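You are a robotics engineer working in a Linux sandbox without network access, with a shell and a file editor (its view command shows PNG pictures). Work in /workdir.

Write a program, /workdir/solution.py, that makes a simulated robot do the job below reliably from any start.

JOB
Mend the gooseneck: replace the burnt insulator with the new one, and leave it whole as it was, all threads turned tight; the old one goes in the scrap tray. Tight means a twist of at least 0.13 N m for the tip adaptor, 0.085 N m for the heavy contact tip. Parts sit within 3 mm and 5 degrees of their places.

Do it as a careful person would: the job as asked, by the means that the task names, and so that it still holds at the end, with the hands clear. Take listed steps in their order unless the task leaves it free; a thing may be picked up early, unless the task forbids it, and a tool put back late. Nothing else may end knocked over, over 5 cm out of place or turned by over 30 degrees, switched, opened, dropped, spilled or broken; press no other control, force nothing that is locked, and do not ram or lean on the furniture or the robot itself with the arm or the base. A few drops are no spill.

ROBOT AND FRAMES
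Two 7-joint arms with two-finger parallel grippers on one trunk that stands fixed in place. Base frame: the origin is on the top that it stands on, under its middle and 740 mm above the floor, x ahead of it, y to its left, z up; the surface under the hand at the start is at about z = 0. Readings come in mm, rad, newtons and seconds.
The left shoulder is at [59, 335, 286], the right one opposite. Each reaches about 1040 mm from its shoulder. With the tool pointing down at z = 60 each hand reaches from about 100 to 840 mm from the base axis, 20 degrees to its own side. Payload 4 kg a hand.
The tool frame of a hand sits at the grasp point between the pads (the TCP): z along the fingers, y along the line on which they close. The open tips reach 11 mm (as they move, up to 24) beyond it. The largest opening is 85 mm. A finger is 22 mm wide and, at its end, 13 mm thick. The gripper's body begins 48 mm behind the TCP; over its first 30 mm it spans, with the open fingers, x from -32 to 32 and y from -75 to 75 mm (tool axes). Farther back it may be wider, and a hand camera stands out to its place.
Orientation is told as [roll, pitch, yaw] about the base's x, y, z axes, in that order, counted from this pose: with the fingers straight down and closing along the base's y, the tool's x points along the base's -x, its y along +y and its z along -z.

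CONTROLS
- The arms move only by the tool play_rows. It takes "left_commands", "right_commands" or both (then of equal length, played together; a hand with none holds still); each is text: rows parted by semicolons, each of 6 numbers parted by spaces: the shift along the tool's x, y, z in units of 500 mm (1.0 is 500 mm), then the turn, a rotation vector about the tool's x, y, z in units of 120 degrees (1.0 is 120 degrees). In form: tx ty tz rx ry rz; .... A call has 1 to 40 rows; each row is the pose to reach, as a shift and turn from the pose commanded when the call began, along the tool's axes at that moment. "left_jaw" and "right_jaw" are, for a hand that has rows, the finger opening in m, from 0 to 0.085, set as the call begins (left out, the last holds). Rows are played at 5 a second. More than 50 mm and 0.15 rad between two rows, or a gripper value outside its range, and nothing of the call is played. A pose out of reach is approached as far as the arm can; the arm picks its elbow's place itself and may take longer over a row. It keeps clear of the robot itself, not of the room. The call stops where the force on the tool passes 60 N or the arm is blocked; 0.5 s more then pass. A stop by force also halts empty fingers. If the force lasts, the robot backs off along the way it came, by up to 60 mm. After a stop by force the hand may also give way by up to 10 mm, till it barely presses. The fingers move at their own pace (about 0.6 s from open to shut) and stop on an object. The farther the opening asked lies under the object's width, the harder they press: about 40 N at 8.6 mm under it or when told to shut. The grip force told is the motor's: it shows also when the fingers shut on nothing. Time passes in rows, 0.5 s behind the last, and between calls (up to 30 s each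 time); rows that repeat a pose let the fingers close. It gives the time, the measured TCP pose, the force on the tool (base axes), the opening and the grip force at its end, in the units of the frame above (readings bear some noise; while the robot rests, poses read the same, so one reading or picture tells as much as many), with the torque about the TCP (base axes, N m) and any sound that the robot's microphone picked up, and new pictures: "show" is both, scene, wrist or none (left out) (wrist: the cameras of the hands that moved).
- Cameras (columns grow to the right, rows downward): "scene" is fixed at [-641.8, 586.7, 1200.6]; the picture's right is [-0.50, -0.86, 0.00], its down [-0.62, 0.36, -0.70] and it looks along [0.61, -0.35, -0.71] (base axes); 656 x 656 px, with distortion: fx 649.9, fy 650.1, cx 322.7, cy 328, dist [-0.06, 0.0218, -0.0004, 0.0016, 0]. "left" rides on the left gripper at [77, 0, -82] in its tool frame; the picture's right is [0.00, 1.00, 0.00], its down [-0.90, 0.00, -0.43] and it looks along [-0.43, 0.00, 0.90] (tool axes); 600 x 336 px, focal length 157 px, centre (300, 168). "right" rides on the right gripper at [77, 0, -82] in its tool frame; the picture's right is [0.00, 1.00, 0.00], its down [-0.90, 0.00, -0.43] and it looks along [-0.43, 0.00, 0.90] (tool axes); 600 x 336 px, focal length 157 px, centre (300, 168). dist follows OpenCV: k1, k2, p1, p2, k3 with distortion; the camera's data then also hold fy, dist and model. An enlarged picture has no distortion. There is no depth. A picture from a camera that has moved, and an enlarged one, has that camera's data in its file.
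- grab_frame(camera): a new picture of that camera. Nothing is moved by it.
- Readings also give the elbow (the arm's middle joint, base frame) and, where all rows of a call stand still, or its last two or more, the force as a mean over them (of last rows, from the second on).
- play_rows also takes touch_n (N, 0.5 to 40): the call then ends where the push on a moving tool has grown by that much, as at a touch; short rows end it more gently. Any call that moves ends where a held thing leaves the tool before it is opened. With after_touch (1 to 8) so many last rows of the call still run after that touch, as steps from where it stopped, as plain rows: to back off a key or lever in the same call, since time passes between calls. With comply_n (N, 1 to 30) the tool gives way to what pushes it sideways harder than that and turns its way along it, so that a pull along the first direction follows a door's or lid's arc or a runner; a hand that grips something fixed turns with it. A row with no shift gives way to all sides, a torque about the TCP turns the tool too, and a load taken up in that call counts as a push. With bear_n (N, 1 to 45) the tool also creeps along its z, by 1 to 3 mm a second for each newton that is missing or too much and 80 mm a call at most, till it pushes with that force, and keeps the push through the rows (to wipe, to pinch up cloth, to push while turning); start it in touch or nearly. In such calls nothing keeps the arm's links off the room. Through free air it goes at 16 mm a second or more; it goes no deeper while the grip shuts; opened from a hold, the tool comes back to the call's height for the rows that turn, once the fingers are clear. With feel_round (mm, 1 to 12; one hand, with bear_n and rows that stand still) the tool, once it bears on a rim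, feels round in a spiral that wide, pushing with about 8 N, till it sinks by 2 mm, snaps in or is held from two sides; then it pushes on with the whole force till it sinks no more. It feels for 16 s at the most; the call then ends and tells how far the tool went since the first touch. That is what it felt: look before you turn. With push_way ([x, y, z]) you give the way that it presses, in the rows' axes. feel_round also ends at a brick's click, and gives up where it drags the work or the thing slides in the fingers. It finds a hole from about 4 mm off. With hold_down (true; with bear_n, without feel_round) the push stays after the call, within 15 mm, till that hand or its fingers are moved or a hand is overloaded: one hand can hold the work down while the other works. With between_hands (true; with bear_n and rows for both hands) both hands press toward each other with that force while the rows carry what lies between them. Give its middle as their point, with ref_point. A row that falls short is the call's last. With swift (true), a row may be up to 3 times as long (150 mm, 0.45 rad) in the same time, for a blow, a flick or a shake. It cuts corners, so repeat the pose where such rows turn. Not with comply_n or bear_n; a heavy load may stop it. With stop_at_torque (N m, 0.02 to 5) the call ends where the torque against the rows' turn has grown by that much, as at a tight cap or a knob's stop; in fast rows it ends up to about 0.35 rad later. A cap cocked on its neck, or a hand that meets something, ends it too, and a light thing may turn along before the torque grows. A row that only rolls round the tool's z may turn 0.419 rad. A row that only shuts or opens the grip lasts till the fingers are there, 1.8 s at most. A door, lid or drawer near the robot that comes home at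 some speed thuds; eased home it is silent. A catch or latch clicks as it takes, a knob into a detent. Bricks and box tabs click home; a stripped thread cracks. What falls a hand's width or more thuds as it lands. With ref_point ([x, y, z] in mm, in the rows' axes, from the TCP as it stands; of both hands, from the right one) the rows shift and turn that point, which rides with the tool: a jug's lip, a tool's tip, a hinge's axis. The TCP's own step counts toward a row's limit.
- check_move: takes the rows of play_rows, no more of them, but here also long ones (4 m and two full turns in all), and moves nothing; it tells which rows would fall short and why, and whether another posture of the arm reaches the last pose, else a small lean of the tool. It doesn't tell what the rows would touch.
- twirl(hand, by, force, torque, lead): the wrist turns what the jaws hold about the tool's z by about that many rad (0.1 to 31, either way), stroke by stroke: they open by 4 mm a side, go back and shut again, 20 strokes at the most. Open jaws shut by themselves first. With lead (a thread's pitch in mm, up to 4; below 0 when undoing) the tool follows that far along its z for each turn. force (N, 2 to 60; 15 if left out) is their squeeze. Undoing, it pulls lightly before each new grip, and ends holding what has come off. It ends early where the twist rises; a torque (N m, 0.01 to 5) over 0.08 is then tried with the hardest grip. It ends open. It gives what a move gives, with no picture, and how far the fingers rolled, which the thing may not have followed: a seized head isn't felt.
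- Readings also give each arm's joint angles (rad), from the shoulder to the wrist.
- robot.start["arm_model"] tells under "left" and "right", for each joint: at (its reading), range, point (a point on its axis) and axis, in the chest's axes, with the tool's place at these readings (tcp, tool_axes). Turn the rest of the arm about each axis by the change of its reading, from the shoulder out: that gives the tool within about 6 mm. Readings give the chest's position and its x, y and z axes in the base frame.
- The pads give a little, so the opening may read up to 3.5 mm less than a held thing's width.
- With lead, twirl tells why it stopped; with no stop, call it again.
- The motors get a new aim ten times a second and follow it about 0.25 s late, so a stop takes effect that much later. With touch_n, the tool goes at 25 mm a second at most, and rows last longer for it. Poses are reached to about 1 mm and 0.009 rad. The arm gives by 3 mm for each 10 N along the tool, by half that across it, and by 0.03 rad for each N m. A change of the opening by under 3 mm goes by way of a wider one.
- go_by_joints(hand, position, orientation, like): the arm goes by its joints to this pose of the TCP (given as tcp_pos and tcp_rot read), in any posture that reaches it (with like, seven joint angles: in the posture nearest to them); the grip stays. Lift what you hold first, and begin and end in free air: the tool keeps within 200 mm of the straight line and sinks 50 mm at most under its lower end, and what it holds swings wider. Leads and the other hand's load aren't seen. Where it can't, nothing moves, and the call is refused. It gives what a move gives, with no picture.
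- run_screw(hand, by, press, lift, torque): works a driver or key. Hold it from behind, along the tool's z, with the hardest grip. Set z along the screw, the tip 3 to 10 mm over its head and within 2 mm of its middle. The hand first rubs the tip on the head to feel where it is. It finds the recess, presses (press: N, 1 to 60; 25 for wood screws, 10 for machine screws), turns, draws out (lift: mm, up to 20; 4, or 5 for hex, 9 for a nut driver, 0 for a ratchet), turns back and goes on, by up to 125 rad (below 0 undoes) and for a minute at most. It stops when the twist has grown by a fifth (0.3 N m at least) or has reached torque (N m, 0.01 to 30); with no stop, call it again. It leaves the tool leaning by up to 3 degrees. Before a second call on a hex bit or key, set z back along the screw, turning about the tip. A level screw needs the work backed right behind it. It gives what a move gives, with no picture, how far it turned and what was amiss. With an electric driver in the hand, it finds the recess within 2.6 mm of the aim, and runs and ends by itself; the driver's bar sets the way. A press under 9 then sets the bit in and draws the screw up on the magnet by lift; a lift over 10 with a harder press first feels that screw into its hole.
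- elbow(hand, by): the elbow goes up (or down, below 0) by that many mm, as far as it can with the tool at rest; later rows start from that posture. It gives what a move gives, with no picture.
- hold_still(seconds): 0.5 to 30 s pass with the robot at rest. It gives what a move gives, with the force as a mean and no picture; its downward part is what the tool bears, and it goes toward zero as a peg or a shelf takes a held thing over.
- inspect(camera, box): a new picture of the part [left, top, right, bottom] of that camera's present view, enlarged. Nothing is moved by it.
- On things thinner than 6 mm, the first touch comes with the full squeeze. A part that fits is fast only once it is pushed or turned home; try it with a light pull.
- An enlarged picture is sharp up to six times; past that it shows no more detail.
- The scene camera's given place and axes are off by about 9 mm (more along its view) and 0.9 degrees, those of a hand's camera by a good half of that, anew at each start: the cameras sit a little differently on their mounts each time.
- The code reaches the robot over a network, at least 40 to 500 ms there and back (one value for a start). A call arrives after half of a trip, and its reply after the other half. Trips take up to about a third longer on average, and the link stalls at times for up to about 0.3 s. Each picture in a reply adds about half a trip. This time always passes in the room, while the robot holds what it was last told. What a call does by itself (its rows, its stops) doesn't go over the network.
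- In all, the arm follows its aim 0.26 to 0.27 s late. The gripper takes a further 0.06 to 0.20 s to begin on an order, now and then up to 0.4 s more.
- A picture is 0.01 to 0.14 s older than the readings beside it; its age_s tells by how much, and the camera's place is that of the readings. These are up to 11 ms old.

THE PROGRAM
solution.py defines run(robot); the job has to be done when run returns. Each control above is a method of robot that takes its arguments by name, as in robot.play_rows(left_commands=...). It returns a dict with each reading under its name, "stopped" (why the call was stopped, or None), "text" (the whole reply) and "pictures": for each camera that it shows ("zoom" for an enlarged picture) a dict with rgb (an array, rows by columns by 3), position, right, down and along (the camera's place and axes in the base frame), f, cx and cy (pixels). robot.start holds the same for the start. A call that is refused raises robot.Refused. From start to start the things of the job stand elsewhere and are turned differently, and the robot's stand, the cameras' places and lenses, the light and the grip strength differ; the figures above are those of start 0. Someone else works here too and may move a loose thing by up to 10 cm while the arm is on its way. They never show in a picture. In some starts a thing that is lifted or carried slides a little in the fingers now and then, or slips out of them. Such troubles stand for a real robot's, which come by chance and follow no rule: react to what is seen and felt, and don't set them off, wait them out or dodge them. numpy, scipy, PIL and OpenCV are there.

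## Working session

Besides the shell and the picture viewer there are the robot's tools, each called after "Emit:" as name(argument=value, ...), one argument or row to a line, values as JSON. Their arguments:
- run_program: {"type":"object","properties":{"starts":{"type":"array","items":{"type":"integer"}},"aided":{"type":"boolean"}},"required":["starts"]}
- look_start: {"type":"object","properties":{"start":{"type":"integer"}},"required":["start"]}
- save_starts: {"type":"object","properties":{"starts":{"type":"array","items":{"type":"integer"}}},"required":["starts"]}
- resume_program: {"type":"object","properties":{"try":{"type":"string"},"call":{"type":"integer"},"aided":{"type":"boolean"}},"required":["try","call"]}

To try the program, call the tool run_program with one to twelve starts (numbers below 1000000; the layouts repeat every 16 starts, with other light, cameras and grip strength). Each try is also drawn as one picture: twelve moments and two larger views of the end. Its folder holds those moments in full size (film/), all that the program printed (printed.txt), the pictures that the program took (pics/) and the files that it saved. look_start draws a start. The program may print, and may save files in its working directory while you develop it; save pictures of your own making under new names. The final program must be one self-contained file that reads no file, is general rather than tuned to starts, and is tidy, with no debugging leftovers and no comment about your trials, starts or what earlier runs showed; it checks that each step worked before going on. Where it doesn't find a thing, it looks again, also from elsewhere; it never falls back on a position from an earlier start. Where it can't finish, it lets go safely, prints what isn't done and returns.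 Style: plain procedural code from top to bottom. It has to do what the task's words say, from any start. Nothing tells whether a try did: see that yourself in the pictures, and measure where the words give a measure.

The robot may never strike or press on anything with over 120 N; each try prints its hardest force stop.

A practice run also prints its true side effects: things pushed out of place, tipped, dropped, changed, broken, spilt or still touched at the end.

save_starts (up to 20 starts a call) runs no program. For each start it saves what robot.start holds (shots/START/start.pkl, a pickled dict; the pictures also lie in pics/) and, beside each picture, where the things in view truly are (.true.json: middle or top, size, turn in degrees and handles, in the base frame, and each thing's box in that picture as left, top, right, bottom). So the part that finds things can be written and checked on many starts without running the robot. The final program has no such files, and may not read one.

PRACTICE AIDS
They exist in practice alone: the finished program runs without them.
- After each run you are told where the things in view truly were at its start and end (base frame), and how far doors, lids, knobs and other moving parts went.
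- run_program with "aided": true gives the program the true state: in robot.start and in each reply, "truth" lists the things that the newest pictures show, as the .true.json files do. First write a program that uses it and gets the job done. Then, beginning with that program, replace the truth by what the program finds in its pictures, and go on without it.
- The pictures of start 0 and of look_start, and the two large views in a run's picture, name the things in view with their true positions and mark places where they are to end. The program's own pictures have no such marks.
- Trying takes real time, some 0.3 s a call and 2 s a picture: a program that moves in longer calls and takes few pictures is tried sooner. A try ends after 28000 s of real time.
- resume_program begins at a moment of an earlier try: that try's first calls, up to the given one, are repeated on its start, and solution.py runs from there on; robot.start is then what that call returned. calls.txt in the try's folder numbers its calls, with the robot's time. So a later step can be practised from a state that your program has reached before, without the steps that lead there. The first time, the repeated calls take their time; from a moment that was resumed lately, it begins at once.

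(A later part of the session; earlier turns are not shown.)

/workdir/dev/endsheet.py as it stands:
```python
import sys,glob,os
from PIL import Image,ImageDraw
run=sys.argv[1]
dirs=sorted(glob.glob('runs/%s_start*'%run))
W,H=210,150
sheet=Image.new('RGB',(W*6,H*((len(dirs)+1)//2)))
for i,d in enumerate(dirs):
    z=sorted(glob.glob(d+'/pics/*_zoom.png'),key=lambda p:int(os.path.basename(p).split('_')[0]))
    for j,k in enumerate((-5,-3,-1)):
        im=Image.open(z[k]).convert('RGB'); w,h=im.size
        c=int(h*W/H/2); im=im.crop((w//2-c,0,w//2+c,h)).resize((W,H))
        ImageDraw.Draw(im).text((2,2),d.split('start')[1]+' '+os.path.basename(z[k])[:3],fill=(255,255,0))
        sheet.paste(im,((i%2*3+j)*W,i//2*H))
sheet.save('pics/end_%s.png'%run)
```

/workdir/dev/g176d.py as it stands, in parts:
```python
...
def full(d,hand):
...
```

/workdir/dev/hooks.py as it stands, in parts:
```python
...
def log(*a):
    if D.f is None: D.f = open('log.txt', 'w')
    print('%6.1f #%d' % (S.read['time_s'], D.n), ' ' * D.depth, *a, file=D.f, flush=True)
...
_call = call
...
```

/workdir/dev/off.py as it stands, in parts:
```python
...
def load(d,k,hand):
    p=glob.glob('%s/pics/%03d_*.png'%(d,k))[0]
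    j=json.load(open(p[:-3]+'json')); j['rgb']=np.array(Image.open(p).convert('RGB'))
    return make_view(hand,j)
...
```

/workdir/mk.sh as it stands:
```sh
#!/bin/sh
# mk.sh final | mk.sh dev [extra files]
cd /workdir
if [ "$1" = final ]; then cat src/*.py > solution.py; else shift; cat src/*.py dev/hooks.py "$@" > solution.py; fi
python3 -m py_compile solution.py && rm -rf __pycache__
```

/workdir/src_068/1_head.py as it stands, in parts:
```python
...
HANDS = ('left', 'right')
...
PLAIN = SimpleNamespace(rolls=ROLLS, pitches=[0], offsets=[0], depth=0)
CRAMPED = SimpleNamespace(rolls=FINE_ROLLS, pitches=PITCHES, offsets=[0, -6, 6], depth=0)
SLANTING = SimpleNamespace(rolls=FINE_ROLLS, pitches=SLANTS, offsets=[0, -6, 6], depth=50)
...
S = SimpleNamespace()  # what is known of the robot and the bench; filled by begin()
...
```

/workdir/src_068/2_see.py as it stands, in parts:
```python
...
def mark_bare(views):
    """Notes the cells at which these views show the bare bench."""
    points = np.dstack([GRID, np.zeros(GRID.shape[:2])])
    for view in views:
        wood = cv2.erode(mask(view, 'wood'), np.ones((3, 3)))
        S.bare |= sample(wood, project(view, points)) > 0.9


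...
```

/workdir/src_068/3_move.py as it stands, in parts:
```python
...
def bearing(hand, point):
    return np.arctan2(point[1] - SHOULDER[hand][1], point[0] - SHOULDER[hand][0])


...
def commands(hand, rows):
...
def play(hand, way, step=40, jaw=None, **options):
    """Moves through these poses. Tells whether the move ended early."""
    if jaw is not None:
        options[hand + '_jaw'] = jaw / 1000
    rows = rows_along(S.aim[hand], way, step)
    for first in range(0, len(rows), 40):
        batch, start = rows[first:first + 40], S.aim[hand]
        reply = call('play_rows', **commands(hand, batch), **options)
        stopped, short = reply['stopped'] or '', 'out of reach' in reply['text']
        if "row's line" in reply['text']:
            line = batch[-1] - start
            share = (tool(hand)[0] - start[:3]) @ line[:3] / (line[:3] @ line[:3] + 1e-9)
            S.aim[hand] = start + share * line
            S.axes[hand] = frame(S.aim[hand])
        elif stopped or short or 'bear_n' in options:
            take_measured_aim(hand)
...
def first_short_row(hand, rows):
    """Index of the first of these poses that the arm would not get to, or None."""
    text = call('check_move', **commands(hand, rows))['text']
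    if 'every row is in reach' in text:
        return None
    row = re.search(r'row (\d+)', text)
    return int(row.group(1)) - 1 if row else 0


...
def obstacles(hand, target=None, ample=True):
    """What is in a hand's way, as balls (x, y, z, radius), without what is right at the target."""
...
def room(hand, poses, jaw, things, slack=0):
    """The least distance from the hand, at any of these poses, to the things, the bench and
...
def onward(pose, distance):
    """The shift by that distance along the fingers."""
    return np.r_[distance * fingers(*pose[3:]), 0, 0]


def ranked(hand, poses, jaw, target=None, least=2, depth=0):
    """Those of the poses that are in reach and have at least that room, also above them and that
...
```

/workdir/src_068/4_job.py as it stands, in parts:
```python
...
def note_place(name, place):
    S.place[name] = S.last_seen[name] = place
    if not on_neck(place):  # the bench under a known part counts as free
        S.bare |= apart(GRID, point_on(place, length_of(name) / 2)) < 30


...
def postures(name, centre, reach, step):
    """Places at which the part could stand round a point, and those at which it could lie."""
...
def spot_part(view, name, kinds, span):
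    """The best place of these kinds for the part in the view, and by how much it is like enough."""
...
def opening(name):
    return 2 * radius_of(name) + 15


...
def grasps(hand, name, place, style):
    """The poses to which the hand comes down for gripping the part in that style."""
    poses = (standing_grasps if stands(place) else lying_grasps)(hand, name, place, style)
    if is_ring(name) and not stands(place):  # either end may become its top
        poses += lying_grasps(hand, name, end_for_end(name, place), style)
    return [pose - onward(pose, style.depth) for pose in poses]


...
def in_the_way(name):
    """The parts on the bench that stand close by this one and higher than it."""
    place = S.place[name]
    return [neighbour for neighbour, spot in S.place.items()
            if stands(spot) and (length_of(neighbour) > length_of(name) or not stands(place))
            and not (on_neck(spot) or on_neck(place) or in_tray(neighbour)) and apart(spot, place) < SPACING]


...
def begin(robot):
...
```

Emit:
run_program(
  starts=[196,197,198,199,224,225,226,227,232,233,234,235],
)

```text
start 196: the program ran to its end; ended at 541 s after 298 calls; force stops 0; side effects: none; picture: runs/069_start196/film.png
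truly, at the start (base frame, mm): insulator middle [203.0, -194.0, 8.0], turned 160.0 degrees; heavy contact tip middle [203.0, -285.0, 182.0], turned -45.0 degrees; push-on nozzle middle [203.0, -285.0, 165.0], turned -45.0 degrees; scrap top [442.0, -482.0, 4.0], turned -56.0 degrees; leaflet middle [319.0, -28.0, 133.0], turned -41.0 degrees; grooved drive roll middle [493.0, -221.0, 10.0], turned -51.0 degrees
truly, at the end (base frame, mm): spatter guard middle [202.0, -285.0, 178.0], turned -143.0 degrees; heavy contact tip middle [203.0, -285.0, 182.0], turned -94.0 degrees; push-on nozzle middle [203.0, -285.0, 165.0], turned -83.0 degrees; burnt insulator middle [449.0, -491.0, 12.0], turned -155.0 degrees; scrap top [442.0, -482.0, 4.0], turned -56.0 degrees; leaflet middle [319.0, -28.0, 133.0], turned -41.0 degrees
The gooseneck is mended.

start 197: the program ran to its end; ended at 563 s after 300 calls; force stops 0; side effects: none; picture: runs/069_start197/film.png
truly, at the start (base frame, mm): insulator middle [306.0, -204.0, 8.0], turned -3.0 degrees; heavy contact tip middle [203.0, -285.0, 182.0], turned -45.0 degrees; push-on nozzle middle [203.0, -285.0, 165.0], turned -45.0 degrees; scrap top [518.0, -395.0, 4.0], turned -16.0 degrees; leaflet middle [371.0, 20.0, 133.0], turned -40.0 degrees; inlet guide middle [337.0, -547.0, 20.0], turned -47.0 degrees; scrap tray middle [518.0, -395.0, 13.0], turned -16.0 degrees
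truly, at the end (base frame, mm): spatter guard middle [203.0, -284.0, 178.0], turned -45.0 degrees; heavy contact tip middle [203.0, -285.0, 182.0], turned 166.0 degrees; push-on nozzle middle [203.0, -285.0, 165.0], turned -45.0 degrees; burnt insulator middle [530.0, -401.0, 12.0], turned -50.0 degrees; scrap top [518.0, -395.0, 4.0], turned -16.0 degrees; leaflet middle [371.0, 20.0, 133.0], turned -40.0 degrees
The gooseneck is mended.

start 198: the program ran to its end; ended at 668 s after 377 calls; force stops 0; side effects: none; picture: runs/069_start198/film.png
truly, at the start (base frame, mm): insulator middle [28.0, -184.0, 8.0], turned -139.0 degrees; push-on nozzle middle [108.0, -205.0, 165.0], turned 90.0 degrees; scrap top [86.0, 143.0, 4.0], turned 86.0 degrees
truly, at the end (base frame, mm): spatter guard middle [109.0, -205.0, 178.0], turned 120.0 degrees; heavy contact tip middle [108.0, -205.0, 182.0], turned 94.0 degrees; push-on nozzle middle [108.0, -205.0, 165.0], turned 90.0 degrees; burnt insulator middle [81.0, 145.0, 12.0], turned 32.0 degrees; scrap top [86.0, 143.0, 4.0], turned 86.0 degrees; inlet guide middle [198.0, 75.0, 20.0], turned 88.0 degrees; scrap tray middle [86.0, 143.0, 13.0], turned 86.0 degrees
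The gooseneck is mended.

start 199: the program ran to its end; ended at 533 s after 285 calls; force stops 0; side effects: none; picture: runs/069_start199/film.png
truly, at the start (base frame, mm): insulator middle [226.0, -198.0, 8.0], turned 55.0 degrees; heavy contact tip middle [203.0, -285.0, 182.0], turned -45.0 degrees; push-on nozzle middle [203.0, -285.0, 165.0], turned -45.0 degrees; scrap top [420.0, -362.0, 4.0], turned -15.0 degrees; leaflet middle [306.0, 50.0, 133.0], turned -39.0 degrees; inlet guide middle [337.0, -547.0, 20.0], turned -47.0 degrees; grooved drive roll middle [493.0, -221.0, 10.0], turned -51.0 degrees; scrap tray middle [420.0, -362.0, 13.0], turned -15.0 degrees
truly, at the end (base frame, mm): spatter guard middle [203.0, -285.0, 178.0], turned -46.0 degrees; heavy contact tip middle [203.0, -285.0, 182.0], turned -95.0 degrees; push-on nozzle middle [203.0, -285.0, 165.0], turned -46.0 degrees; burnt insulator middle [422.0, -364.0, 12.0], turned 10.0 degrees; scrap top [420.0, -362.0, 4.0], turned -15.0 degrees; leaflet middle [306.0, 50.0, 133.0], turned -39.0 degrees
The gooseneck is mended.

start 224: the program ran to its end; ended at 576 s after 302 calls; force stops 0; side effects: none; picture: runs/069_start224/film.png
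truly, at the start (base frame, mm): insulator middle [153.0, 58.0, 8.0], turned -95.0 degrees; heavy contact tip middle [42.0, 155.0, 182.0], turned -90.0 degrees; push-on nozzle middle [42.0, 155.0, 165.0], turned -90.0 degrees; scrap top [82.0, -179.0, 4.0], turned -124.0 degrees; grooved drive roll middle [292.0, -5.0, 10.0], turned -96.0 degrees; leaflet middle [272.0, 398.0, 133.0], turned -78.0 degrees
truly, at the end (base frame, mm): spatter guard middle [42.0, 155.0, 178.0], turned -140.0 degrees; heavy contact tip middle [42.0, 155.0, 182.0], turned -85.0 degrees; push-on nozzle middle [42.0, 155.0, 165.0], turned -131.0 degrees; burnt insulator middle [85.0, -181.0, 12.0], turned -143.0 degrees; scrap top [82.0, -179.0, 4.0], turned -124.0 degrees; inlet guide middle [-48.0, -125.0, 20.0], turned -92.0 degrees; scrap tray middle [82.0, -179.0, 13.0], turned -124.0 degrees
Setback: the fingers do not get round the guard
The gooseneck is mended.

start 225: the program ran to its end; ended at 638 s after 374 calls; force stops 0; side effects: none; picture: runs/069_start225/film.png
truly, at the start (base frame, mm): insulator middle [189.0, -135.0, 8.0], turned 34.0 degrees; heavy contact tip middle [108.0, -205.0, 182.0], turned 90.0 degrees; push-on nozzle middle [108.0, -205.0, 165.0], turned 90.0 degrees; scrap top [72.0, 135.0, 4.0], turned 103.0 degrees
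truly, at the end (base frame, mm): spatter guard middle [108.0, -204.0, 178.0], turned 120.0 degrees; heavy contact tip middle [108.0, -205.0, 182.0], turned 97.0 degrees; push-on nozzle middle [108.0, -205.0, 165.0], turned 90.0 degrees; burnt insulator middle [68.0, 135.0, 12.0], turned 29.0 degrees; scrap top [72.0, 135.0, 4.0], turned 103.0 degrees; scrap tray middle [72.0, 135.0, 13.0], turned 103.0 degrees; inlet guide middle [198.0, 75.0, 20.0], turned 88.0 degrees
The gooseneck is mended.

start 226: the program ran to its end; ended at 527 s after 283 calls; force stops 0; side effects: none; picture: runs/069_start226/film.png
truly, at the start (base frame, mm): insulator middle [258.0, -178.0, 8.0], turned -85.0 degrees; heavy contact tip middle [158.0, -155.0, 182.0], turned 90.0 degrees; push-on nozzle middle [158.0, -155.0, 165.0], turned 90.0 degrees; scrap top [47.0, 164.0, 4.0], turned 75.0 degrees
truly, at the end (base frame, mm): spatter guard middle [159.0, -155.0, 178.0], turned 90.0 degrees; heavy contact tip middle [158.0, -155.0, 182.0], turned 61.0 degrees; push-on nozzle middle [158.0, -155.0, 165.0], turned 90.0 degrees; burnt insulator middle [43.0, 171.0, 12.0], turned 53.0 degrees; scrap top [47.0, 164.0, 4.0], turned 75.0 degrees; scrap tray middle [47.0, 164.0, 13.0], turned 75.0 degrees; inlet guide middle [248.0, 125.0, 20.0], turned 88.0 degrees
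The gooseneck is mended.

start 227: the program ran to its end; ended at 579 s after 304 calls; force stops 0; side effects: none; picture: runs/069_start227/film.png
truly, at the start (base frame, mm): insulator middle [286.0, 198.0, 8.0], turned 152.0 degrees; heavy contact tip middle [210.0, 292.0, 182.0], turned -135.0 degrees; push-on nozzle middle [210.0, 292.0, 165.0], turned -135.0 degrees; scrap top [173.0, 74.0, 4.0], turned -122.0 degrees; grooved drive roll middle [274.0, 2.0, 10.0], turned -141.0 degrees; leaflet middle [565.0, 223.0, 133.0], turned -150.0 degrees
truly, at the end (base frame, mm): spatter guard middle [210.0, 292.0, 178.0], turned 6.0 degrees; heavy contact tip middle [210.0, 292.0, 182.0], turned -177.0 degrees; push-on nozzle middle [210.0, 292.0, 165.0], turned 165.0 degrees; burnt insulator middle [170.0, 71.0, 12.0], turned -116.0 degrees; scrap top [173.0, 74.0, 4.0], turned -122.0 degrees
The gooseneck is mended.

start 232: the program ran to its end; ended at 869 s after 849 calls; force stops 0; side effects: none; picture: runs/069_start232/film.png
truly, at the start (base frame, mm): insulator middle [17.0, -106.0, 8.0], turned 128.0 degrees; heavy contact tip middle [108.0, -205.0, 182.0], turned 90.0 degrees; push-on nozzle middle [108.0, -205.0, 165.0], turned 90.0 degrees; scrap top [106.0, 129.0, 4.0], turned 88.0 degrees
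truly, at the end (base frame, mm): insulator middle [-71.0, -62.0, 8.0], turned 138.0 degrees; gas diffuser middle [270.0, -273.0, 32.0], turned 128.0 degrees; spatter guard middle [170.0, -36.0, 7.0], turned 84.0 degrees; tip adaptor middle [270.0, -273.0, 20.0], turned 128.0 degrees; heavy contact tip middle [270.0, -273.0, 52.0], turned 130.0 degrees; push-on nozzle middle [210.0, -160.0, 40.0], turned 82.0 degrees; burnt insulator middle [101.0, 131.0, 12.0], turned 38.0 degrees; scrap top [106.0, 129.0, 4.0], turned 88.0 degrees; scrap tray middle [106.0, 129.0, 13.0], turned 88.0 degrees; inlet guide middle [198.0, 75.0, 20.0], turned 88.0 degrees
Setback: the fingers do not get round the new insulator
Setback: no hand can get at the new insulator
Setback: the new insulator is not to be seen
Setback: no hand can get at the new insulator
Setback: the new insulator is not to be seen
Setback: no hand can get at the new insulator
Setback: the new insulator is not to be seen
Not done: put on the new insulator; set in the adaptor with diffuser and tip; turn the threads tight; put on the spatter guard; push on the nozzle.

start 233: the program ran to its end; ended at 589 s after 296 calls; force stops 0; side effects: none; picture: runs/069_start233/film.png
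truly, at the start (base frame, mm): insulator middle [64.0, -121.0, 8.0], turned -170.0 degrees; heavy contact tip middle [158.0, -155.0, 182.0], turned 90.0 degrees; push-on nozzle middle [158.0, -155.0, 165.0], turned 90.0 degrees; scrap top [96.0, 177.0, 4.0], turned 56.0 degrees; inlet guide middle [248.0, 125.0, 20.0], turned 88.0 degrees
truly, at the end (base frame, mm): insulator middle [158.0, -155.0, 133.0], turned 179.0 degrees; gas diffuser middle [158.0, -155.0, 162.0], turned 88.0 degrees; spatter guard middle [158.0, -154.0, 178.0], turned 94.0 degrees; tip adaptor middle [158.0, -155.0, 150.0], turned 88.0 degrees; heavy contact tip middle [158.0, -155.0, 182.0], turned 68.0 degrees; push-on nozzle middle [158.0, -155.0, 165.0], turned 90.0 degrees; burnt insulator middle [95.0, 177.0, 12.0], turned 30.0 degrees; scrap top [96.0, 177.0, 4.0], turned 56.0 degrees; scrap tray middle [96.0, 177.0, 13.0], turned 56.0 degrees; inlet guide middle [248.0, 125.0, 20.0], turned 88.0 degrees
The gooseneck is mended.

start 234: the program ran to its end; ended at 554 s after 276 calls; force stops 0; side effects: none; picture: runs/069_start234/film.png
truly, at the start (base frame, mm): insulator middle [31.0, 159.0, 8.0], turned -153.0 degrees; heavy contact tip middle [210.0, 292.0, 182.0], turned -135.0 degrees; push-on nozzle middle [210.0, 292.0, 165.0], turned -135.0 degrees; scrap top [142.0, 45.0, 4.0], turned -135.0 degrees; grooved drive roll middle [274.0, 2.0, 10.0], turned -141.0 degrees; leaflet middle [555.0, 228.0, 133.0], turned -142.0 degrees; scrap tray middle [142.0, 45.0, 13.0], turned -135.0 degrees
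truly, at the end (base frame, mm): spatter guard middle [210.0, 292.0, 178.0], turned -151.0 degrees; heavy contact tip middle [210.0, 292.0, 182.0], turned -177.0 degrees; push-on nozzle middle [210.0, 292.0, 165.0], turned 166.0 degrees; burnt insulator middle [146.0, 37.0, 12.0], turned -134.0 degrees; scrap top [142.0, 45.0, 4.0], turned -135.0 degrees
The gooseneck is mended.

start 235: the program ran to its end; ended at 636 s after 365 calls; force stops 0; side effects: none; picture: runs/069_start235/film.png
truly, at the start (base frame, mm): insulator middle [137.0, -255.0, 8.0], turned -146.0 degrees; heavy contact tip middle [203.0, -285.0, 182.0], turned -45.0 degrees; push-on nozzle middle [203.0, -285.0, 165.0], turned -45.0 degrees; scrap top [435.0, -405.0, 4.0], turned -6.0 degrees; leaflet middle [309.0, 54.0, 133.0], turned -30.0 degrees; grooved drive roll middle [493.0, -221.0, 10.0], turned -51.0 degrees; scrap tray middle [435.0, -405.0, 13.0], turned -6.0 degrees
truly, at the end (base frame, mm): spatter guard middle [203.0, -285.0, 178.0], turned -68.0 degrees; heavy contact tip middle [203.0, -285.0, 182.0], turned -75.0 degrees; push-on nozzle middle [203.0, -285.0, 165.0], turned -44.0 degrees; burnt insulator middle [441.0, -408.0, 12.0], turned 9.0 degrees; scrap top [435.0, -405.0, 4.0], turned -6.0 degrees; leaflet middle [309.0, 54.0, 133.0], turned -30.0 degrees
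The gooseneck is mended.
```

```bash
cd /workdir; python3 dev/endsheet.py 069; ls runs/069_start232/pics | grep png | tr '\n' ' ' | cut -c1-2500; cat dev/off.py; cat dev/g176.py | head -60
```

```text
000_left.png 000_right.png 000_scene.png 005_left.png 009_left.png 012_left.png 016_right.png 019_right.png 023_right.png 033_zoom.png 034_left.png 038_zoom.png 039_left.png 044_zoom.png 045_left.png 049_zoom.png 052_zoom.png 063_zoom.png 079_zoom.png 083_zoom.png 099_zoom.png 103_zoom.png 117_zoom.png 236_zoom.png 239_zoom.png 254_left.png 259_zoom.png 260_left.png 276_zoom.png 288_left.png 289_zoom.png 290_zoom.png 291_zoom.png 292_zoom.png 293_zoom.png 294_zoom.png 295_zoom.png 296_zoom.png 340_left.png 341_zoom.png 342_zoom.png 343_zoom.png 344_zoom.png 345_zoom.png 346_zoom.png 347_zoom.png 350_left.png 351_zoom.png 352_zoom.png 353_zoom.png 354_zoom.png 356_zoom.png 357_zoom.png 358_zoom.png 427_left.png 428_zoom.png 429_zoom.png 430_zoom.png 431_zoom.png 432_zoom.png 433_zoom.png 434_zoom.png 470_left.png 471_zoom.png 472_zoom.png 473_zoom.png 474_zoom.png 475_zoom.png 476_zoom.png 477_zoom.png 521_left.png 522_zoom.png 523_zoom.png 524_zoom.png 525_zoom.png 526_zoom.png 527_zoom.png 528_zoom.png 529_zoom.png 566_left.png 567_zoom.png 568_zoom.png 569_zoom.png 570_zoom.png 571_zoom.png 572_zoom.png 573_zoom.png 576_left.png 577_zoom.png 578_zoom.png 579_zoom.png 580_zoom.png 581_zoom.png 582_zoom.png 583_zoom.png 653_left.png 654_zoom.png 655_zoom.png 656_zoom.png 657_zoom.png 658_zoom.png 659_zoom.png 661_zoom.png 676_left.png 677_zoom.png 678_zoom.png 679_zoom.png 680_zoom.png 681_zoom.png 682_zoom.png 683_zoom.png 734_left.png 735_zoom.png 736_zoom.png 737_zoom.png 738_zoom.png 739_zoom.png 740_zoom.png 741_zoom.png 742_zoom.png 778_left.png 779_zoom.png 780_zoom.png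 781_zoom.png 782_zoom.png 784_zoom.png 785_zoom.png 786_zoom.png 789_left.png 790_zoom.png 791_zoom.png 792_zoom.png 793_zoom.png 794_zoom.png 795_zoom.png 796_zoom.png 866_left.png 867_zoom.png 868_zoom.png 869_zoom.png 870_zoom.png 871_zoom.png 872_zoom.png 873_zoom.png 888_left.png 889_zoom.png 890_zoom.png 891_zoom.png 892_zoom.png 893_zoom.png 894_zoom.png 895_zoom.png 
"""offline helpers for unaided runs"""
import glob,json,os,sys,pickle
from PIL import Image
exec(open('/workdir/src/1_head.py').read()+open('/workdir/src/2_see.py').read())
np.set_printoptions(precision=2,suppress=True,linewidth=200)
def load(d,k,hand):
    p=glob.glob('%s/pics/%03d_*.png'%(d,k))[0]
    j=json.load(open(p[:-3]+'json')); j['rgb']=np.array(Image.open(p).convert('RGB'))
    return make_view(hand,j)
def setup(d):
    S.wood={}; S.mount={h:np.zeros(6) for h in HANDS}
    for h in HANDS:
        ks=sorted(int(os.path.basename(p)[:3]) for p in glob.glob('%s/pics/???_%s.png'%(d,h)))[1:4]
        S.wood[h]=wood_colour([load(d,k,h) for k in ks])
exec(open('/workdir/dev/off.py').read())
exec(open('/workdir/src/3_move.py').read()+open('/workdir/src/4_job.py').read())
def state(d, upto=50):
    setup(d)
    S.bare=np.zeros(GRID.shape[:2],bool); S.tray=S.leaflet=None
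    S.views=[load(d,int(os.path.basename(p)[:3]),h) for h in HANDS for p in sorted(glob.glob('%s/pics/0??_%s.png'%(d,h)))[1:] if int(os.path.basename(p)[:3])<upto]
    S.neck=find_gooseneck(S.views); S.tray=find_tray(S.views); S.leaflet=find_leaflet(S.views)
    mark_bare(S.views); find_bench_ends()
    S.place={n:home_of(n) for n in ('guard','head','new insulator')}; S.last_seen={}
    S.load=dict.fromkeys(HANDS); S.aim={h:np.r_[150,100,290,4.5,0] for h in HANDS}; S.window=[0,7]
    S.worker = min(HANDS, key=lambda hand: abs(apart(S.neck, SHOULDER[hand]) - 520))
if __name__=='__main__':
    d='runs/063_start176'; state(d)
    print(S.neck,S.tray,S.leaflet)
    v=load(d,460,'right')
    best=spot_part(v,'nozzle',postures('nozzle',np.r_[222,148],12,1.5),1.0); print(best)
    place=right_way_round(v,best[0]); print(place)
    for k in (426,451): mark_bare([load(d,k,'right')])
    note_place('nozzle',place)
    for hand in HANDS:
        things=obstacles(hand,place)
        for sn,style in (('plain',PLAIN),('cramped',CRAMPED),('slant',SLANTING)):
            poses=grasps(hand,'nozzle',place,style)
            res=[]
            for p in poses:
                way=[p+onward(p,s) for s in range(style.depth,0,-25)]+[p+r*Z for r in (0,20,45)]
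                res.append((min(room(hand,[w],43,things) for w in way),arm_room(hand,way[0],leaflet_points()),in_reach(hand,p),p))
            res=[r for r in res if r[2]]
            res.sort(key=lambda r:-min(r[:2])); print(hand,sn,len(poses),len(res),[('%.1f %.0f'%r[:2],r[3].round(1).tolist()) for r in res[:3]])
    L=leaflet_points(); print(L[np.argsort(apart(L,place))[:4]])
```

View /workdir/runs/069_start232/film.png

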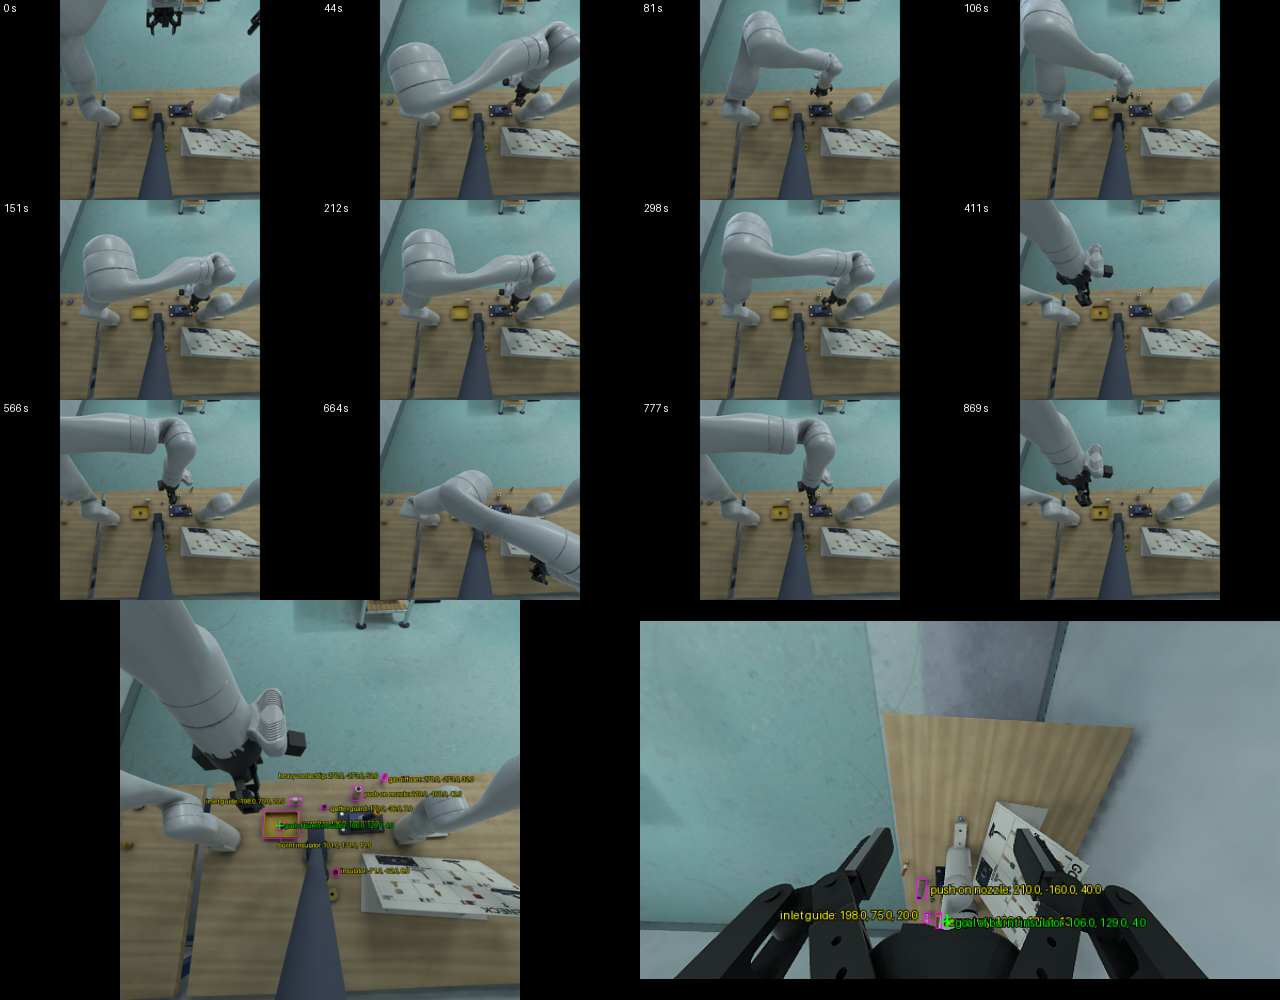

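View /workdir/pics/end_069.png

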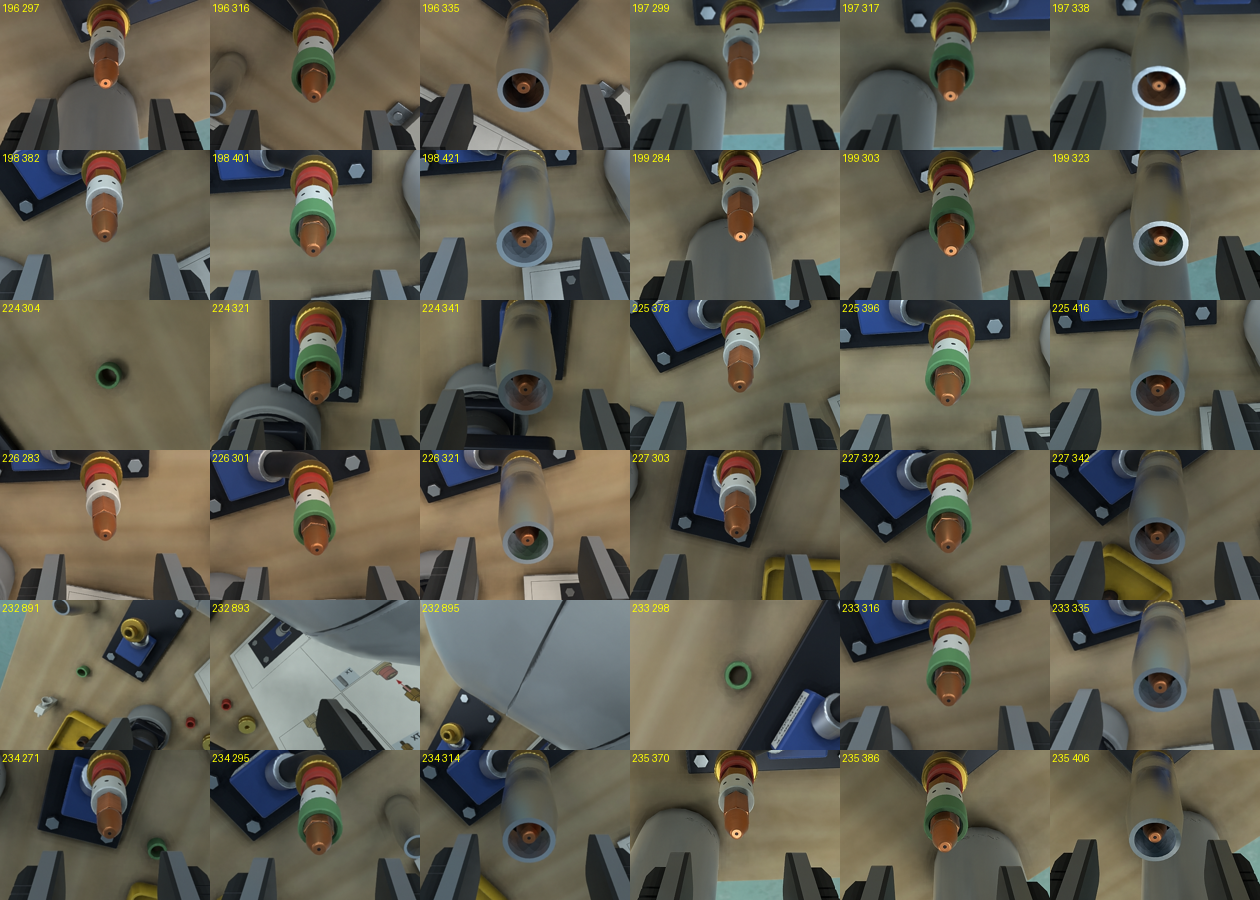

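```bash
cd /workdir; cat > /tmp/z1.py <<'E'
exec(open('/workdir/dev/g176d.py').read())
d='runs/069_start232'
full(d,'left')
for k in (288,): mark_bare([load(d,k,'left')])
S.place={'nozzle':np.r_[210,-160,0,0,0.],'guard':np.r_[170,-36,0,0,0.],'head':np.r_[270,-273,0,0,0.]}
name='new insulator'; place=np.r_[-71,-62,0,0,0.]
note_place(name,place)
print('worker',S.worker,'neighbours',in_the_way(name))
for hand in HANDS:
    for sn,style,least in (('plain',PLAIN,2),('cramped',CRAMPED,2),('slant',SLANTING,2),('cr-3',CRAMPED,-3),('sl-3',SLANTING,-3)):
        g=ranked(hand,grasps(hand,name,place,style),opening(name),place,least,style.depth)
        print(hand,sn,len(g),[(p[3].round(2),p[4].round(2),round(room(hand,[p+55*Z],85,obstacles(hand)))) for p in g[:8]])
ims=[Image.open(glob.glob('%s/pics/%03d_*.png'%(d,k))[0]).convert('RGB').resize((600,336)) for k in (276,288,296,340,521,529)]
sh=Image.new('RGB',(1200,1008))
for i,im in enumerate(ims): sh.paste(im,(i%2*600,i//2*336))
sh.save('pics/z232.png')
E
timeout 200 python3 /tmp/z1.py; awk '{printf "%s:%s ", $1, $4}' runs/069_start232/calls.txt | cut -d' ' -f255-350 | sed 's/play_rows/P/g; s/check_move/c/g; s/inspect/i/g'
```

```text
[ 107.27 -204.25  125.      0.      0.  ] 0.21170787545871558 [ 107.27 -204.25    1.58] [105.  130.    1.5] [ -35.   -360.      1.49] -378.9579663282278
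worker left neighbours []
left plain 0 []
left cramped 4 [(np.float64(2.83), np.float64(0.6), 6), (np.float64(2.66), np.float64(0.6), 15), (np.float64(-0.32), np.float64(-0.6), 6), (np.float64(-0.49), np.float64(-0.6), 15)]
left slant 3 [(np.float64(-0.32), np.float64(-0.6), 9), (np.float64(-0.14), np.float64(-0.6), 0), (np.float64(-0.49), np.float64(-0.6), 28)]
left cr-3 37 [(np.float64(2.83), np.float64(0.45), -4), (np.float64(2.83), np.float64(0.6), 0), (np.float64(3.01), np.float64(0.6), -6), (np.float64(-0.32), np.float64(-0.45), -3), (np.float64(2.66), np.float64(0.45), 7), (np.float64(2.66), np.float64(0.6), 15), (np.float64(2.66), np.float64(0.3), -3), (np.float64(2.83), np.float64(0.3), -8)]
left sl-3 10 [(np.float64(-0.32), np.float64(-0.6), 9), (np.float64(-0.14), np.float64(-0.6), -4), (np.float64(-0.49), np.float64(-0.6), 28), (np.float64(0.03), np.float64(-0.6), -13), (np.float64(0.21), np.float64(-0.6), -18), (np.float64(0.21), np.float64(-0.75), -19), (np.float64(-0.32), np.float64(-0.75), -26), (np.float64(2.66), np.float64(0.75), -21)]
right plain 0 []
right cramped 6 [(np.float64(5.88), np.float64(-0.45), 2), (np.float64(2.73), np.float64(0.45), 3), (np.float64(5.88), np.float64(-0.6), 12), (np.float64(2.73), np.float64(0.6), 13), (np.float64(2.9), np.float64(0.6), 1), (np.float64(6.05), np.float64(-0.6), 0)]
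right slant 2 [(np.float64(5.88), np.float64(-0.6), 21), (np.float64(6.05), np.float64(-0.6), 2)]
right cr-3 33 [(np.float64(5.88), np.float64(-0.3), -7), (np.float64(2.73), np.float64(0.3), -6), (np.float64(5.88), np.float64(-0.45), 2), (np.float64(2.9), np.float64(0.45), -7), (np.float64(6.05), np.float64(-0.45), -7), (np.float64(2.73), np.float64(0.45), 3), (np.float64(2.9), np.float64(0.6), -4), (np.float64(5.88), np.float64(-0.6), 12)]
right sl-3 11 [(np.float64(5.88), np.float64(-0.6), 21), (np.float64(6.05), np.float64(-0.6), 2), (np.float64(6.23), np.float64(-0.6), -7), (np.float64(6.4), np.float64(-0.6), -18), (np.float64(5.7), np.float64(-0.6), 31), (np.float64(5.88), np.float64(-0.75), -19), (np.float64(6.58), np.float64(-0.75), -18), (np.float64(6.05), np.float64(-0.75), -30)]
255:i 256:i 257:i 258:i 259:c 260:c 261:P 262:c 263:P 264:c 265:c 266:go_by_joints 267:c 268:c 269:c 270:c 271:c 272:c 273:c 274:c 275:c 276:c 277:c 278:c 279:c 280:c 281:c 282:c 283:c 284:c 285:c 286:c 287:c 288:c 289:c 290:c 291:c 292:c 293:c 294:c 295:c 296:c 297:c 298:P 299:grab_frame 300:i 301:i 302:i 303:i 304:i 305:i 306:i 307:c 308:P 309:grab_frame 310:i 311:i 312:i 313:i 314:i 315:i 316:i 317:P 318:c 319:P 320:c 321:c 322:c 323:c 324:c 325:go_by_joints 326:c 327:c 328:c 329:c 330:c 331:c 332:c 333:c 334:c 335:c 336:c 337:c 338:c 339:c 340:c 341:c 342:c 343:c 344:c 345:c 346:c 347:c 348:c 349:c 350:c
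```

View /workdir/pics/z232.png

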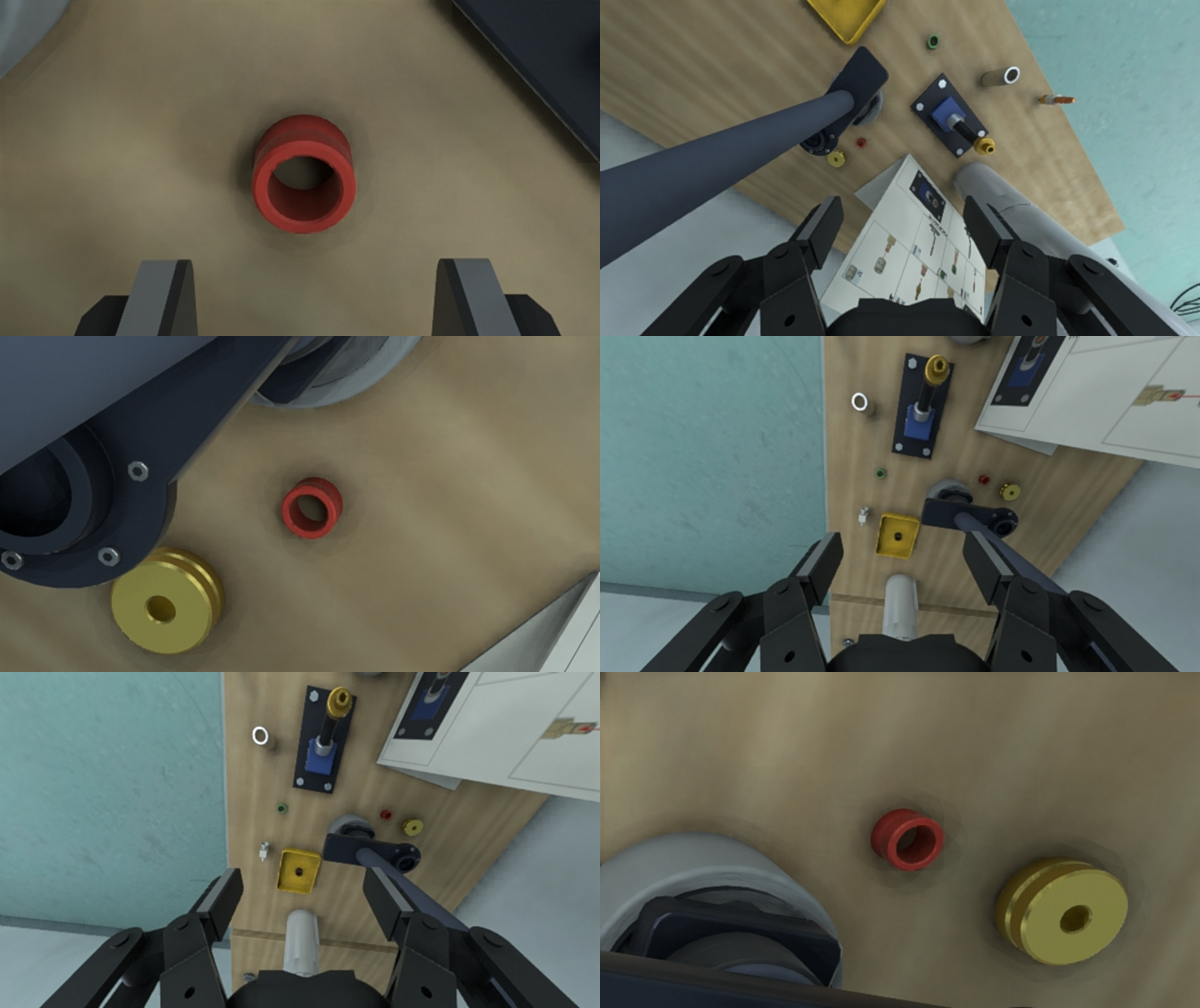

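```bash
cd /workdir; cat dev/raw.py | head -40; echo ....; cat dev/hooks.py | head -70; awk '{printf "%s:%s ", $1, $4}' runs/069_start232/calls.txt | cut -d' ' -f222-262 | sed 's/play_rows/P/g; s/check_move/c/g; s/inspect/i/g'
```

```text
import numpy as np
def show(r, tag, h='left'):
    print(tag, r[h+'_tcp_pos'], r[h+'_tcp_rot'], 'F', r[h+'_force'], 'M', r[h+'_moment'], 'w', r[h+'_grip_width'], (r.get('stopped') or '')[:70], [l for l in r['text'].split('\n') if 'heard' in l] or '')
def row(up=0, yaw=0):
    return '0 0 %.6f 0 0 %.6f' % (-up/500, -yaw/(2*np.pi/3))
....

# ================= dev hooks
import pickle, traceback, time as _time
np.set_printoptions(precision=2, suppress=True, linewidth=220)
D = SimpleNamespace(f=None, pics=[], truth={}, n=0, depth=0, stage='')
def log(*a):
    if D.f is None: D.f = open('log.txt', 'w')
    print('%6.1f #%d' % (S.read['time_s'], D.n), ' ' * D.depth, *a, file=D.f, flush=True)
TN = {'nozzle': 'push-on nozzle', 'guard': 'spatter guard', 'head': 'heavy contact tip', 'burnt insulator': 'burnt insulator', 'new insulator': 'insulator'}
def tr(name):
    t = D.truth.get(TN.get(name, name))
    return 'T(%s tilt %s yaw %s @%d)' % (t['centre'], t['tilt'], t['yaw'], t['n']) if t and 'centre' in t else 'T(-)'
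_call = call
def call(name, **a):
    r = _call(name, **a); D.n += 1
    if 'pictures' in r and r['pictures']:
        for t in r.get('truth') or []: D.truth[t['name']] = dict(t, n=D.n)
        for k, p in r['pictures'].items():
            if k == 'scene': continue
            q = {x: y for x, y in p.items() if x != 'rgb'}; h = a.get('camera', k)
            q.update(jpg=cv2.imencode('.png', p['rgb'])[1], hand=h, truth=r.get('truth'), n=D.n, stage=D.stage, mount=S.mount[h].copy(), wood=S.wood.get(h), aim=S.aim[h].copy(), place=dict(S.place), load=S.load[h] and vars(S.load[h]), neck=S.neck, tray=S.tray)
            D.pics.append(q)
    if name in ('play_rows', 'go_by_joints', 'elbow'):
        h = a.get('hand') or ('left' if 'left_commands' in a else 'right')
        notes = [l[:140] for l in r['text'].split('\n') if not l.startswith(('time', 'left_', 'right_', 'chest', 'stops so far', 'hardest press')) and 'allow' not in l]
        notes = ['TOUCH' if 'as much as was asked' in l else l for l in notes]
        log('.', h[0], np.array(r[h + '_tcp_pos']), np.array(r[h + '_tcp_rot']), 'F', r[h + '_force'], 'Mz', r[h + '_moment'][2], 'w', r[h + '_grip_width'], 'e%d' % _swivel(h), 'W%d' % (np.array(r[h + '_elbow']) @ S.forward - S.wall) if hasattr(S, 'wall') else '', 'J' + ','.join('%.1f' % q for q in r[h + '_joint angles']), {k: v for k, v in a.items() if 'commands' not in k and k not in ('like', 'push_way', 'position', 'orientation')} or '', notes or '')
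        if 'left the tool' in (r['stopped'] or ''): log('TROUBLE drop')
    if name == 'check_move' and 'every row' not in r['text']: log('. check', r['text'][:200].replace('\n', ' '))
    return r
def _swivel(hand):
    position, axes = tool(hand)
    line = unit(position - 309 * axes[:, 2] - SHOULDER[hand])
    return (np.array(S.read[hand + '_elbow']) - SHOULDER[hand]) @ unit(np.cross(line, UP))
def wrap(fname, after=None):
    f = globals()[fname]
    def g(*a, **k):
        short = [x if isinstance(x, (str, int, float, bool)) else x if isinstance(x, np.ndarray) and x.size < 7 else '[%d]' % len(x) if isinstance(x, list) else '_' for x in a]
        if after is None: log('>', fname, *short); D.stage = fname + ' ' + ' '.join(x for x in short if isinstance(x, str))
        D.depth += 1
        try: r = f(*a, **k)
        except Setback as e:
            if not getattr(e, 'told', 0): log('SETBACK', e); e.told = 1
            raise
        finally: D.depth -= 1
        if after: log('=', fname, *short, '->', after(r, *a))
        return r
    globals()[fname] = g
for n in 'find_the_gooseneck measure_the_gooseneck take_off loosen_adaptor scrap_burnt_insulator put_on screw_in_head back_off clear_hands search align_camera grab set_down release rest unscrew look_for_tray'.split(): wrap(n)
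def _mid(name, p): return point_on(p, length_of(name) / 2 if name != 'head' else 52.5)
wrap('refine', lambda r, v, name, *a: '%.2f mid %s %s %s' % (r[1], _mid(name, r[0]), r[0][3:], tr(name)))
wrap('go', lambda r, *a: r)
wrap('lower', lambda r, *a: '%.1f' % r)
wrap('tighten', lambda r, *a: r)
wrap('calibrate', lambda r, *a: (r, S.mount[a[0][0].hand] * [1, 1, 1, 1e3, 1e3, 1e3]))
wrap('wrist_limit', lambda r, h, *a: np.degrees(r - bearing(h, S.neck)).round())
for n, t in (('find_tray', 'scrap tray'), ('find_gooseneck', 'push-on nozzle'), ('find_leaflet', 'leaflet')): wrap(n, lambda r, *a, t=t: '%s %s' % (r, tr(t)))
_run = run
def run(robot):
    try: _run(robot)
    except SystemExit: pass
    except Exception: print(traceback.format_exc()[-900:]); log(traceback.format_exc())
    finally:
        pickle.dump(D.pics, open('pics.pkl', 'wb')); np.save('bare.npy', S.bare)
_refine = refine
def refine(view, name, *a):
    r = _refine(view, name, *a)
    for q in D.pics[::-1]:
        if np.allclose(q['position'], view.position) and q['f'] == view.f: q.setdefault('fits', []).append((name, r[0], r[1])); break
    return r
222:P 223:i 224:grab_frame 225:c 226:c 227:P 228:P 229:P 230:P 231:P 232:P 233:P 234:P 235:P 236:P 237:P 238:P 239:i 240:c 241:P 242:P 243:P 244:P 245:P 246:P 247:P 248:c 249:P 250:grab_frame 251:i 252:i 253:i 254:i 255:i 256:i 257:i 258:i 259:c 260:c 261:P 262:c
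```

```bash
cd /workdir; cat > /tmp/z2.py <<'E'
exec(open('/workdir/dev/g176d.py').read())
d='runs/069_start232'
full(d,'left')
for k in (288,): mark_bare([load(d,k,'left')])
S.place={'nozzle':np.r_[209.3,-159.3,0,0,0.],'guard':np.r_[169.3,-35.3,0,0,0.],'head':np.r_[269.3,-272.3,0,0,0.],'burnt insulator':np.r_[101,131,4,0,0.]}
name='new insulator'
v=load(d,296,'left'); p,m=spot_part(v,name,postures(name,np.r_[-71,-62],12,1.5),1.0); print(p,m)
note_place(name,p)
S.last_seen=dict(S.place)
keep={k:getattr(S,k) for k in 'neck tray leaflet bare mount wood place last_seen forward wall front worker'.split()}
def enc(v):
    if isinstance(v,dict): return {k:enc(x) for k,x in v.items()}
    return v.tolist() if isinstance(v,(np.ndarray,np.generic)) else v
import base64,zlib
bare=base64.b64encode(zlib.compress(np.packbits(keep.pop('bare')).tobytes())).decode()
open('dev/s232.py','w').write('''
import base64,zlib
KEEP=%r
BARE=%r
def dec(v):
    if isinstance(v,dict): return {k:dec(x) for k,x in v.items()}
    return np.array(v,float) if isinstance(v,list) else v
def restore(robot):
    S.robot,S.read=robot,dict(robot.start)
    r=robot.play_rows(left_commands='0 0 0 0 0 0',right_commands='0 0 0 0 0 0',show='wrist'); robot.start=r
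    begin(robot)
    for k,v in KEEP.items(): setattr(S,k,dec(v))
    S.bare=np.unpackbits(np.frombuffer(zlib.decompress(base64.b64decode(BARE)),np.uint8))[:S.bare.size].reshape(S.bare.shape).astype(bool)
    S.aligned={'left'}; S.resting['right']=True; S.carriers=('left','right'); S.barred=[]; S.hex=S.neck[2]
    S.window=[bearing('left',S.neck)+0.4,bearing('left',S.neck)+5.8]
'''%({k:enc(v) for k,v in keep.items()},bare))
E
python3 /tmp/z2.py; cat > dev/t232.py <<'E'
def run(robot):
    restore(robot)
    name='new insulator'; place=S.place[name]
    for hand in HANDS:
        for sn,style,least in (('cramped',CRAMPED,2),('slant',SLANTING,2),('cr-3',CRAMPED,-3),('sl-3',SLANTING,-3)):
            goals=ranked(hand,grasps(hand,name,place,style),opening(name),place,least,style.depth)
            for g in goals[:14]:
                rows=[np.r_[g[:2],360,g[3:]],g+55*Z,g,g+onward(g,style.depth)]
                out=[]
                for k in range(4):
                    t=_call('check_move',**commands(hand,[rows[k]]))['text']
                    out.append('ok' if 'every row' in t else t[:170].replace('\n',' '))
                log(hand,sn,g,[round(room(hand,[r],36,obstacles(hand))) for r in rows[:2]],out)
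E
./mk.sh dev dev/s232.py dev/t232.py
```

```text
[ 107.27 -204.25  125.      0.      0.  ] 0.21170787545871558 [ 107.27 -204.25    1.58] [105.  130.    1.5] [ -35.   -360.      1.49] -378.9579663282278
[-73.   -61.75   0.     0.     0.  ] 0.39079744
```

Emit:
resume_program(
  try="069_start232",
  call=258,
)

```text
start 232: the program ran to its end; ended at 429 s after 261 calls; force stops 0; side effects: none; picture: runs/070_start232/film.png
truly, at the start (base frame, mm): insulator middle [17.0, -106.0, 8.0], turned 128.0 degrees; heavy contact tip middle [108.0, -205.0, 182.0], turned 90.0 degrees; push-on nozzle middle [108.0, -205.0, 165.0], turned 90.0 degrees; scrap top [106.0, 129.0, 4.0], turned 88.0 degrees
truly, at the end (base frame, mm): insulator middle [17.0, -105.0, 8.0], turned 128.0 degrees; gas diffuser middle [270.0, -273.0, 32.0], turned 129.0 degrees; spatter guard middle [170.0, -36.0, 7.0], turned 82.0 degrees; tip adaptor middle [270.0, -273.0, 20.0], turned 128.0 degrees; heavy contact tip middle [270.0, -273.0, 52.0], turned 130.0 degrees; push-on nozzle middle [210.0, -160.0, 40.0], turned 82.0 degrees; burnt insulator middle [102.0, 131.0, 12.0], turned 37.0 degrees; scrap top [106.0, 129.0, 4.0], turned 88.0 degrees; grooved drive roll middle [-142.0, -45.0, 10.0], turned 84.0 degrees; leaflet middle [-129.0, -358.0, 133.0], turned 83.0 degrees; inlet guide middle [198.0, 75.0, 20.0], turned 88.0 degrees; scrap tray middle [106.0, 129.0, 13.0], turned 88.0 degrees
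```

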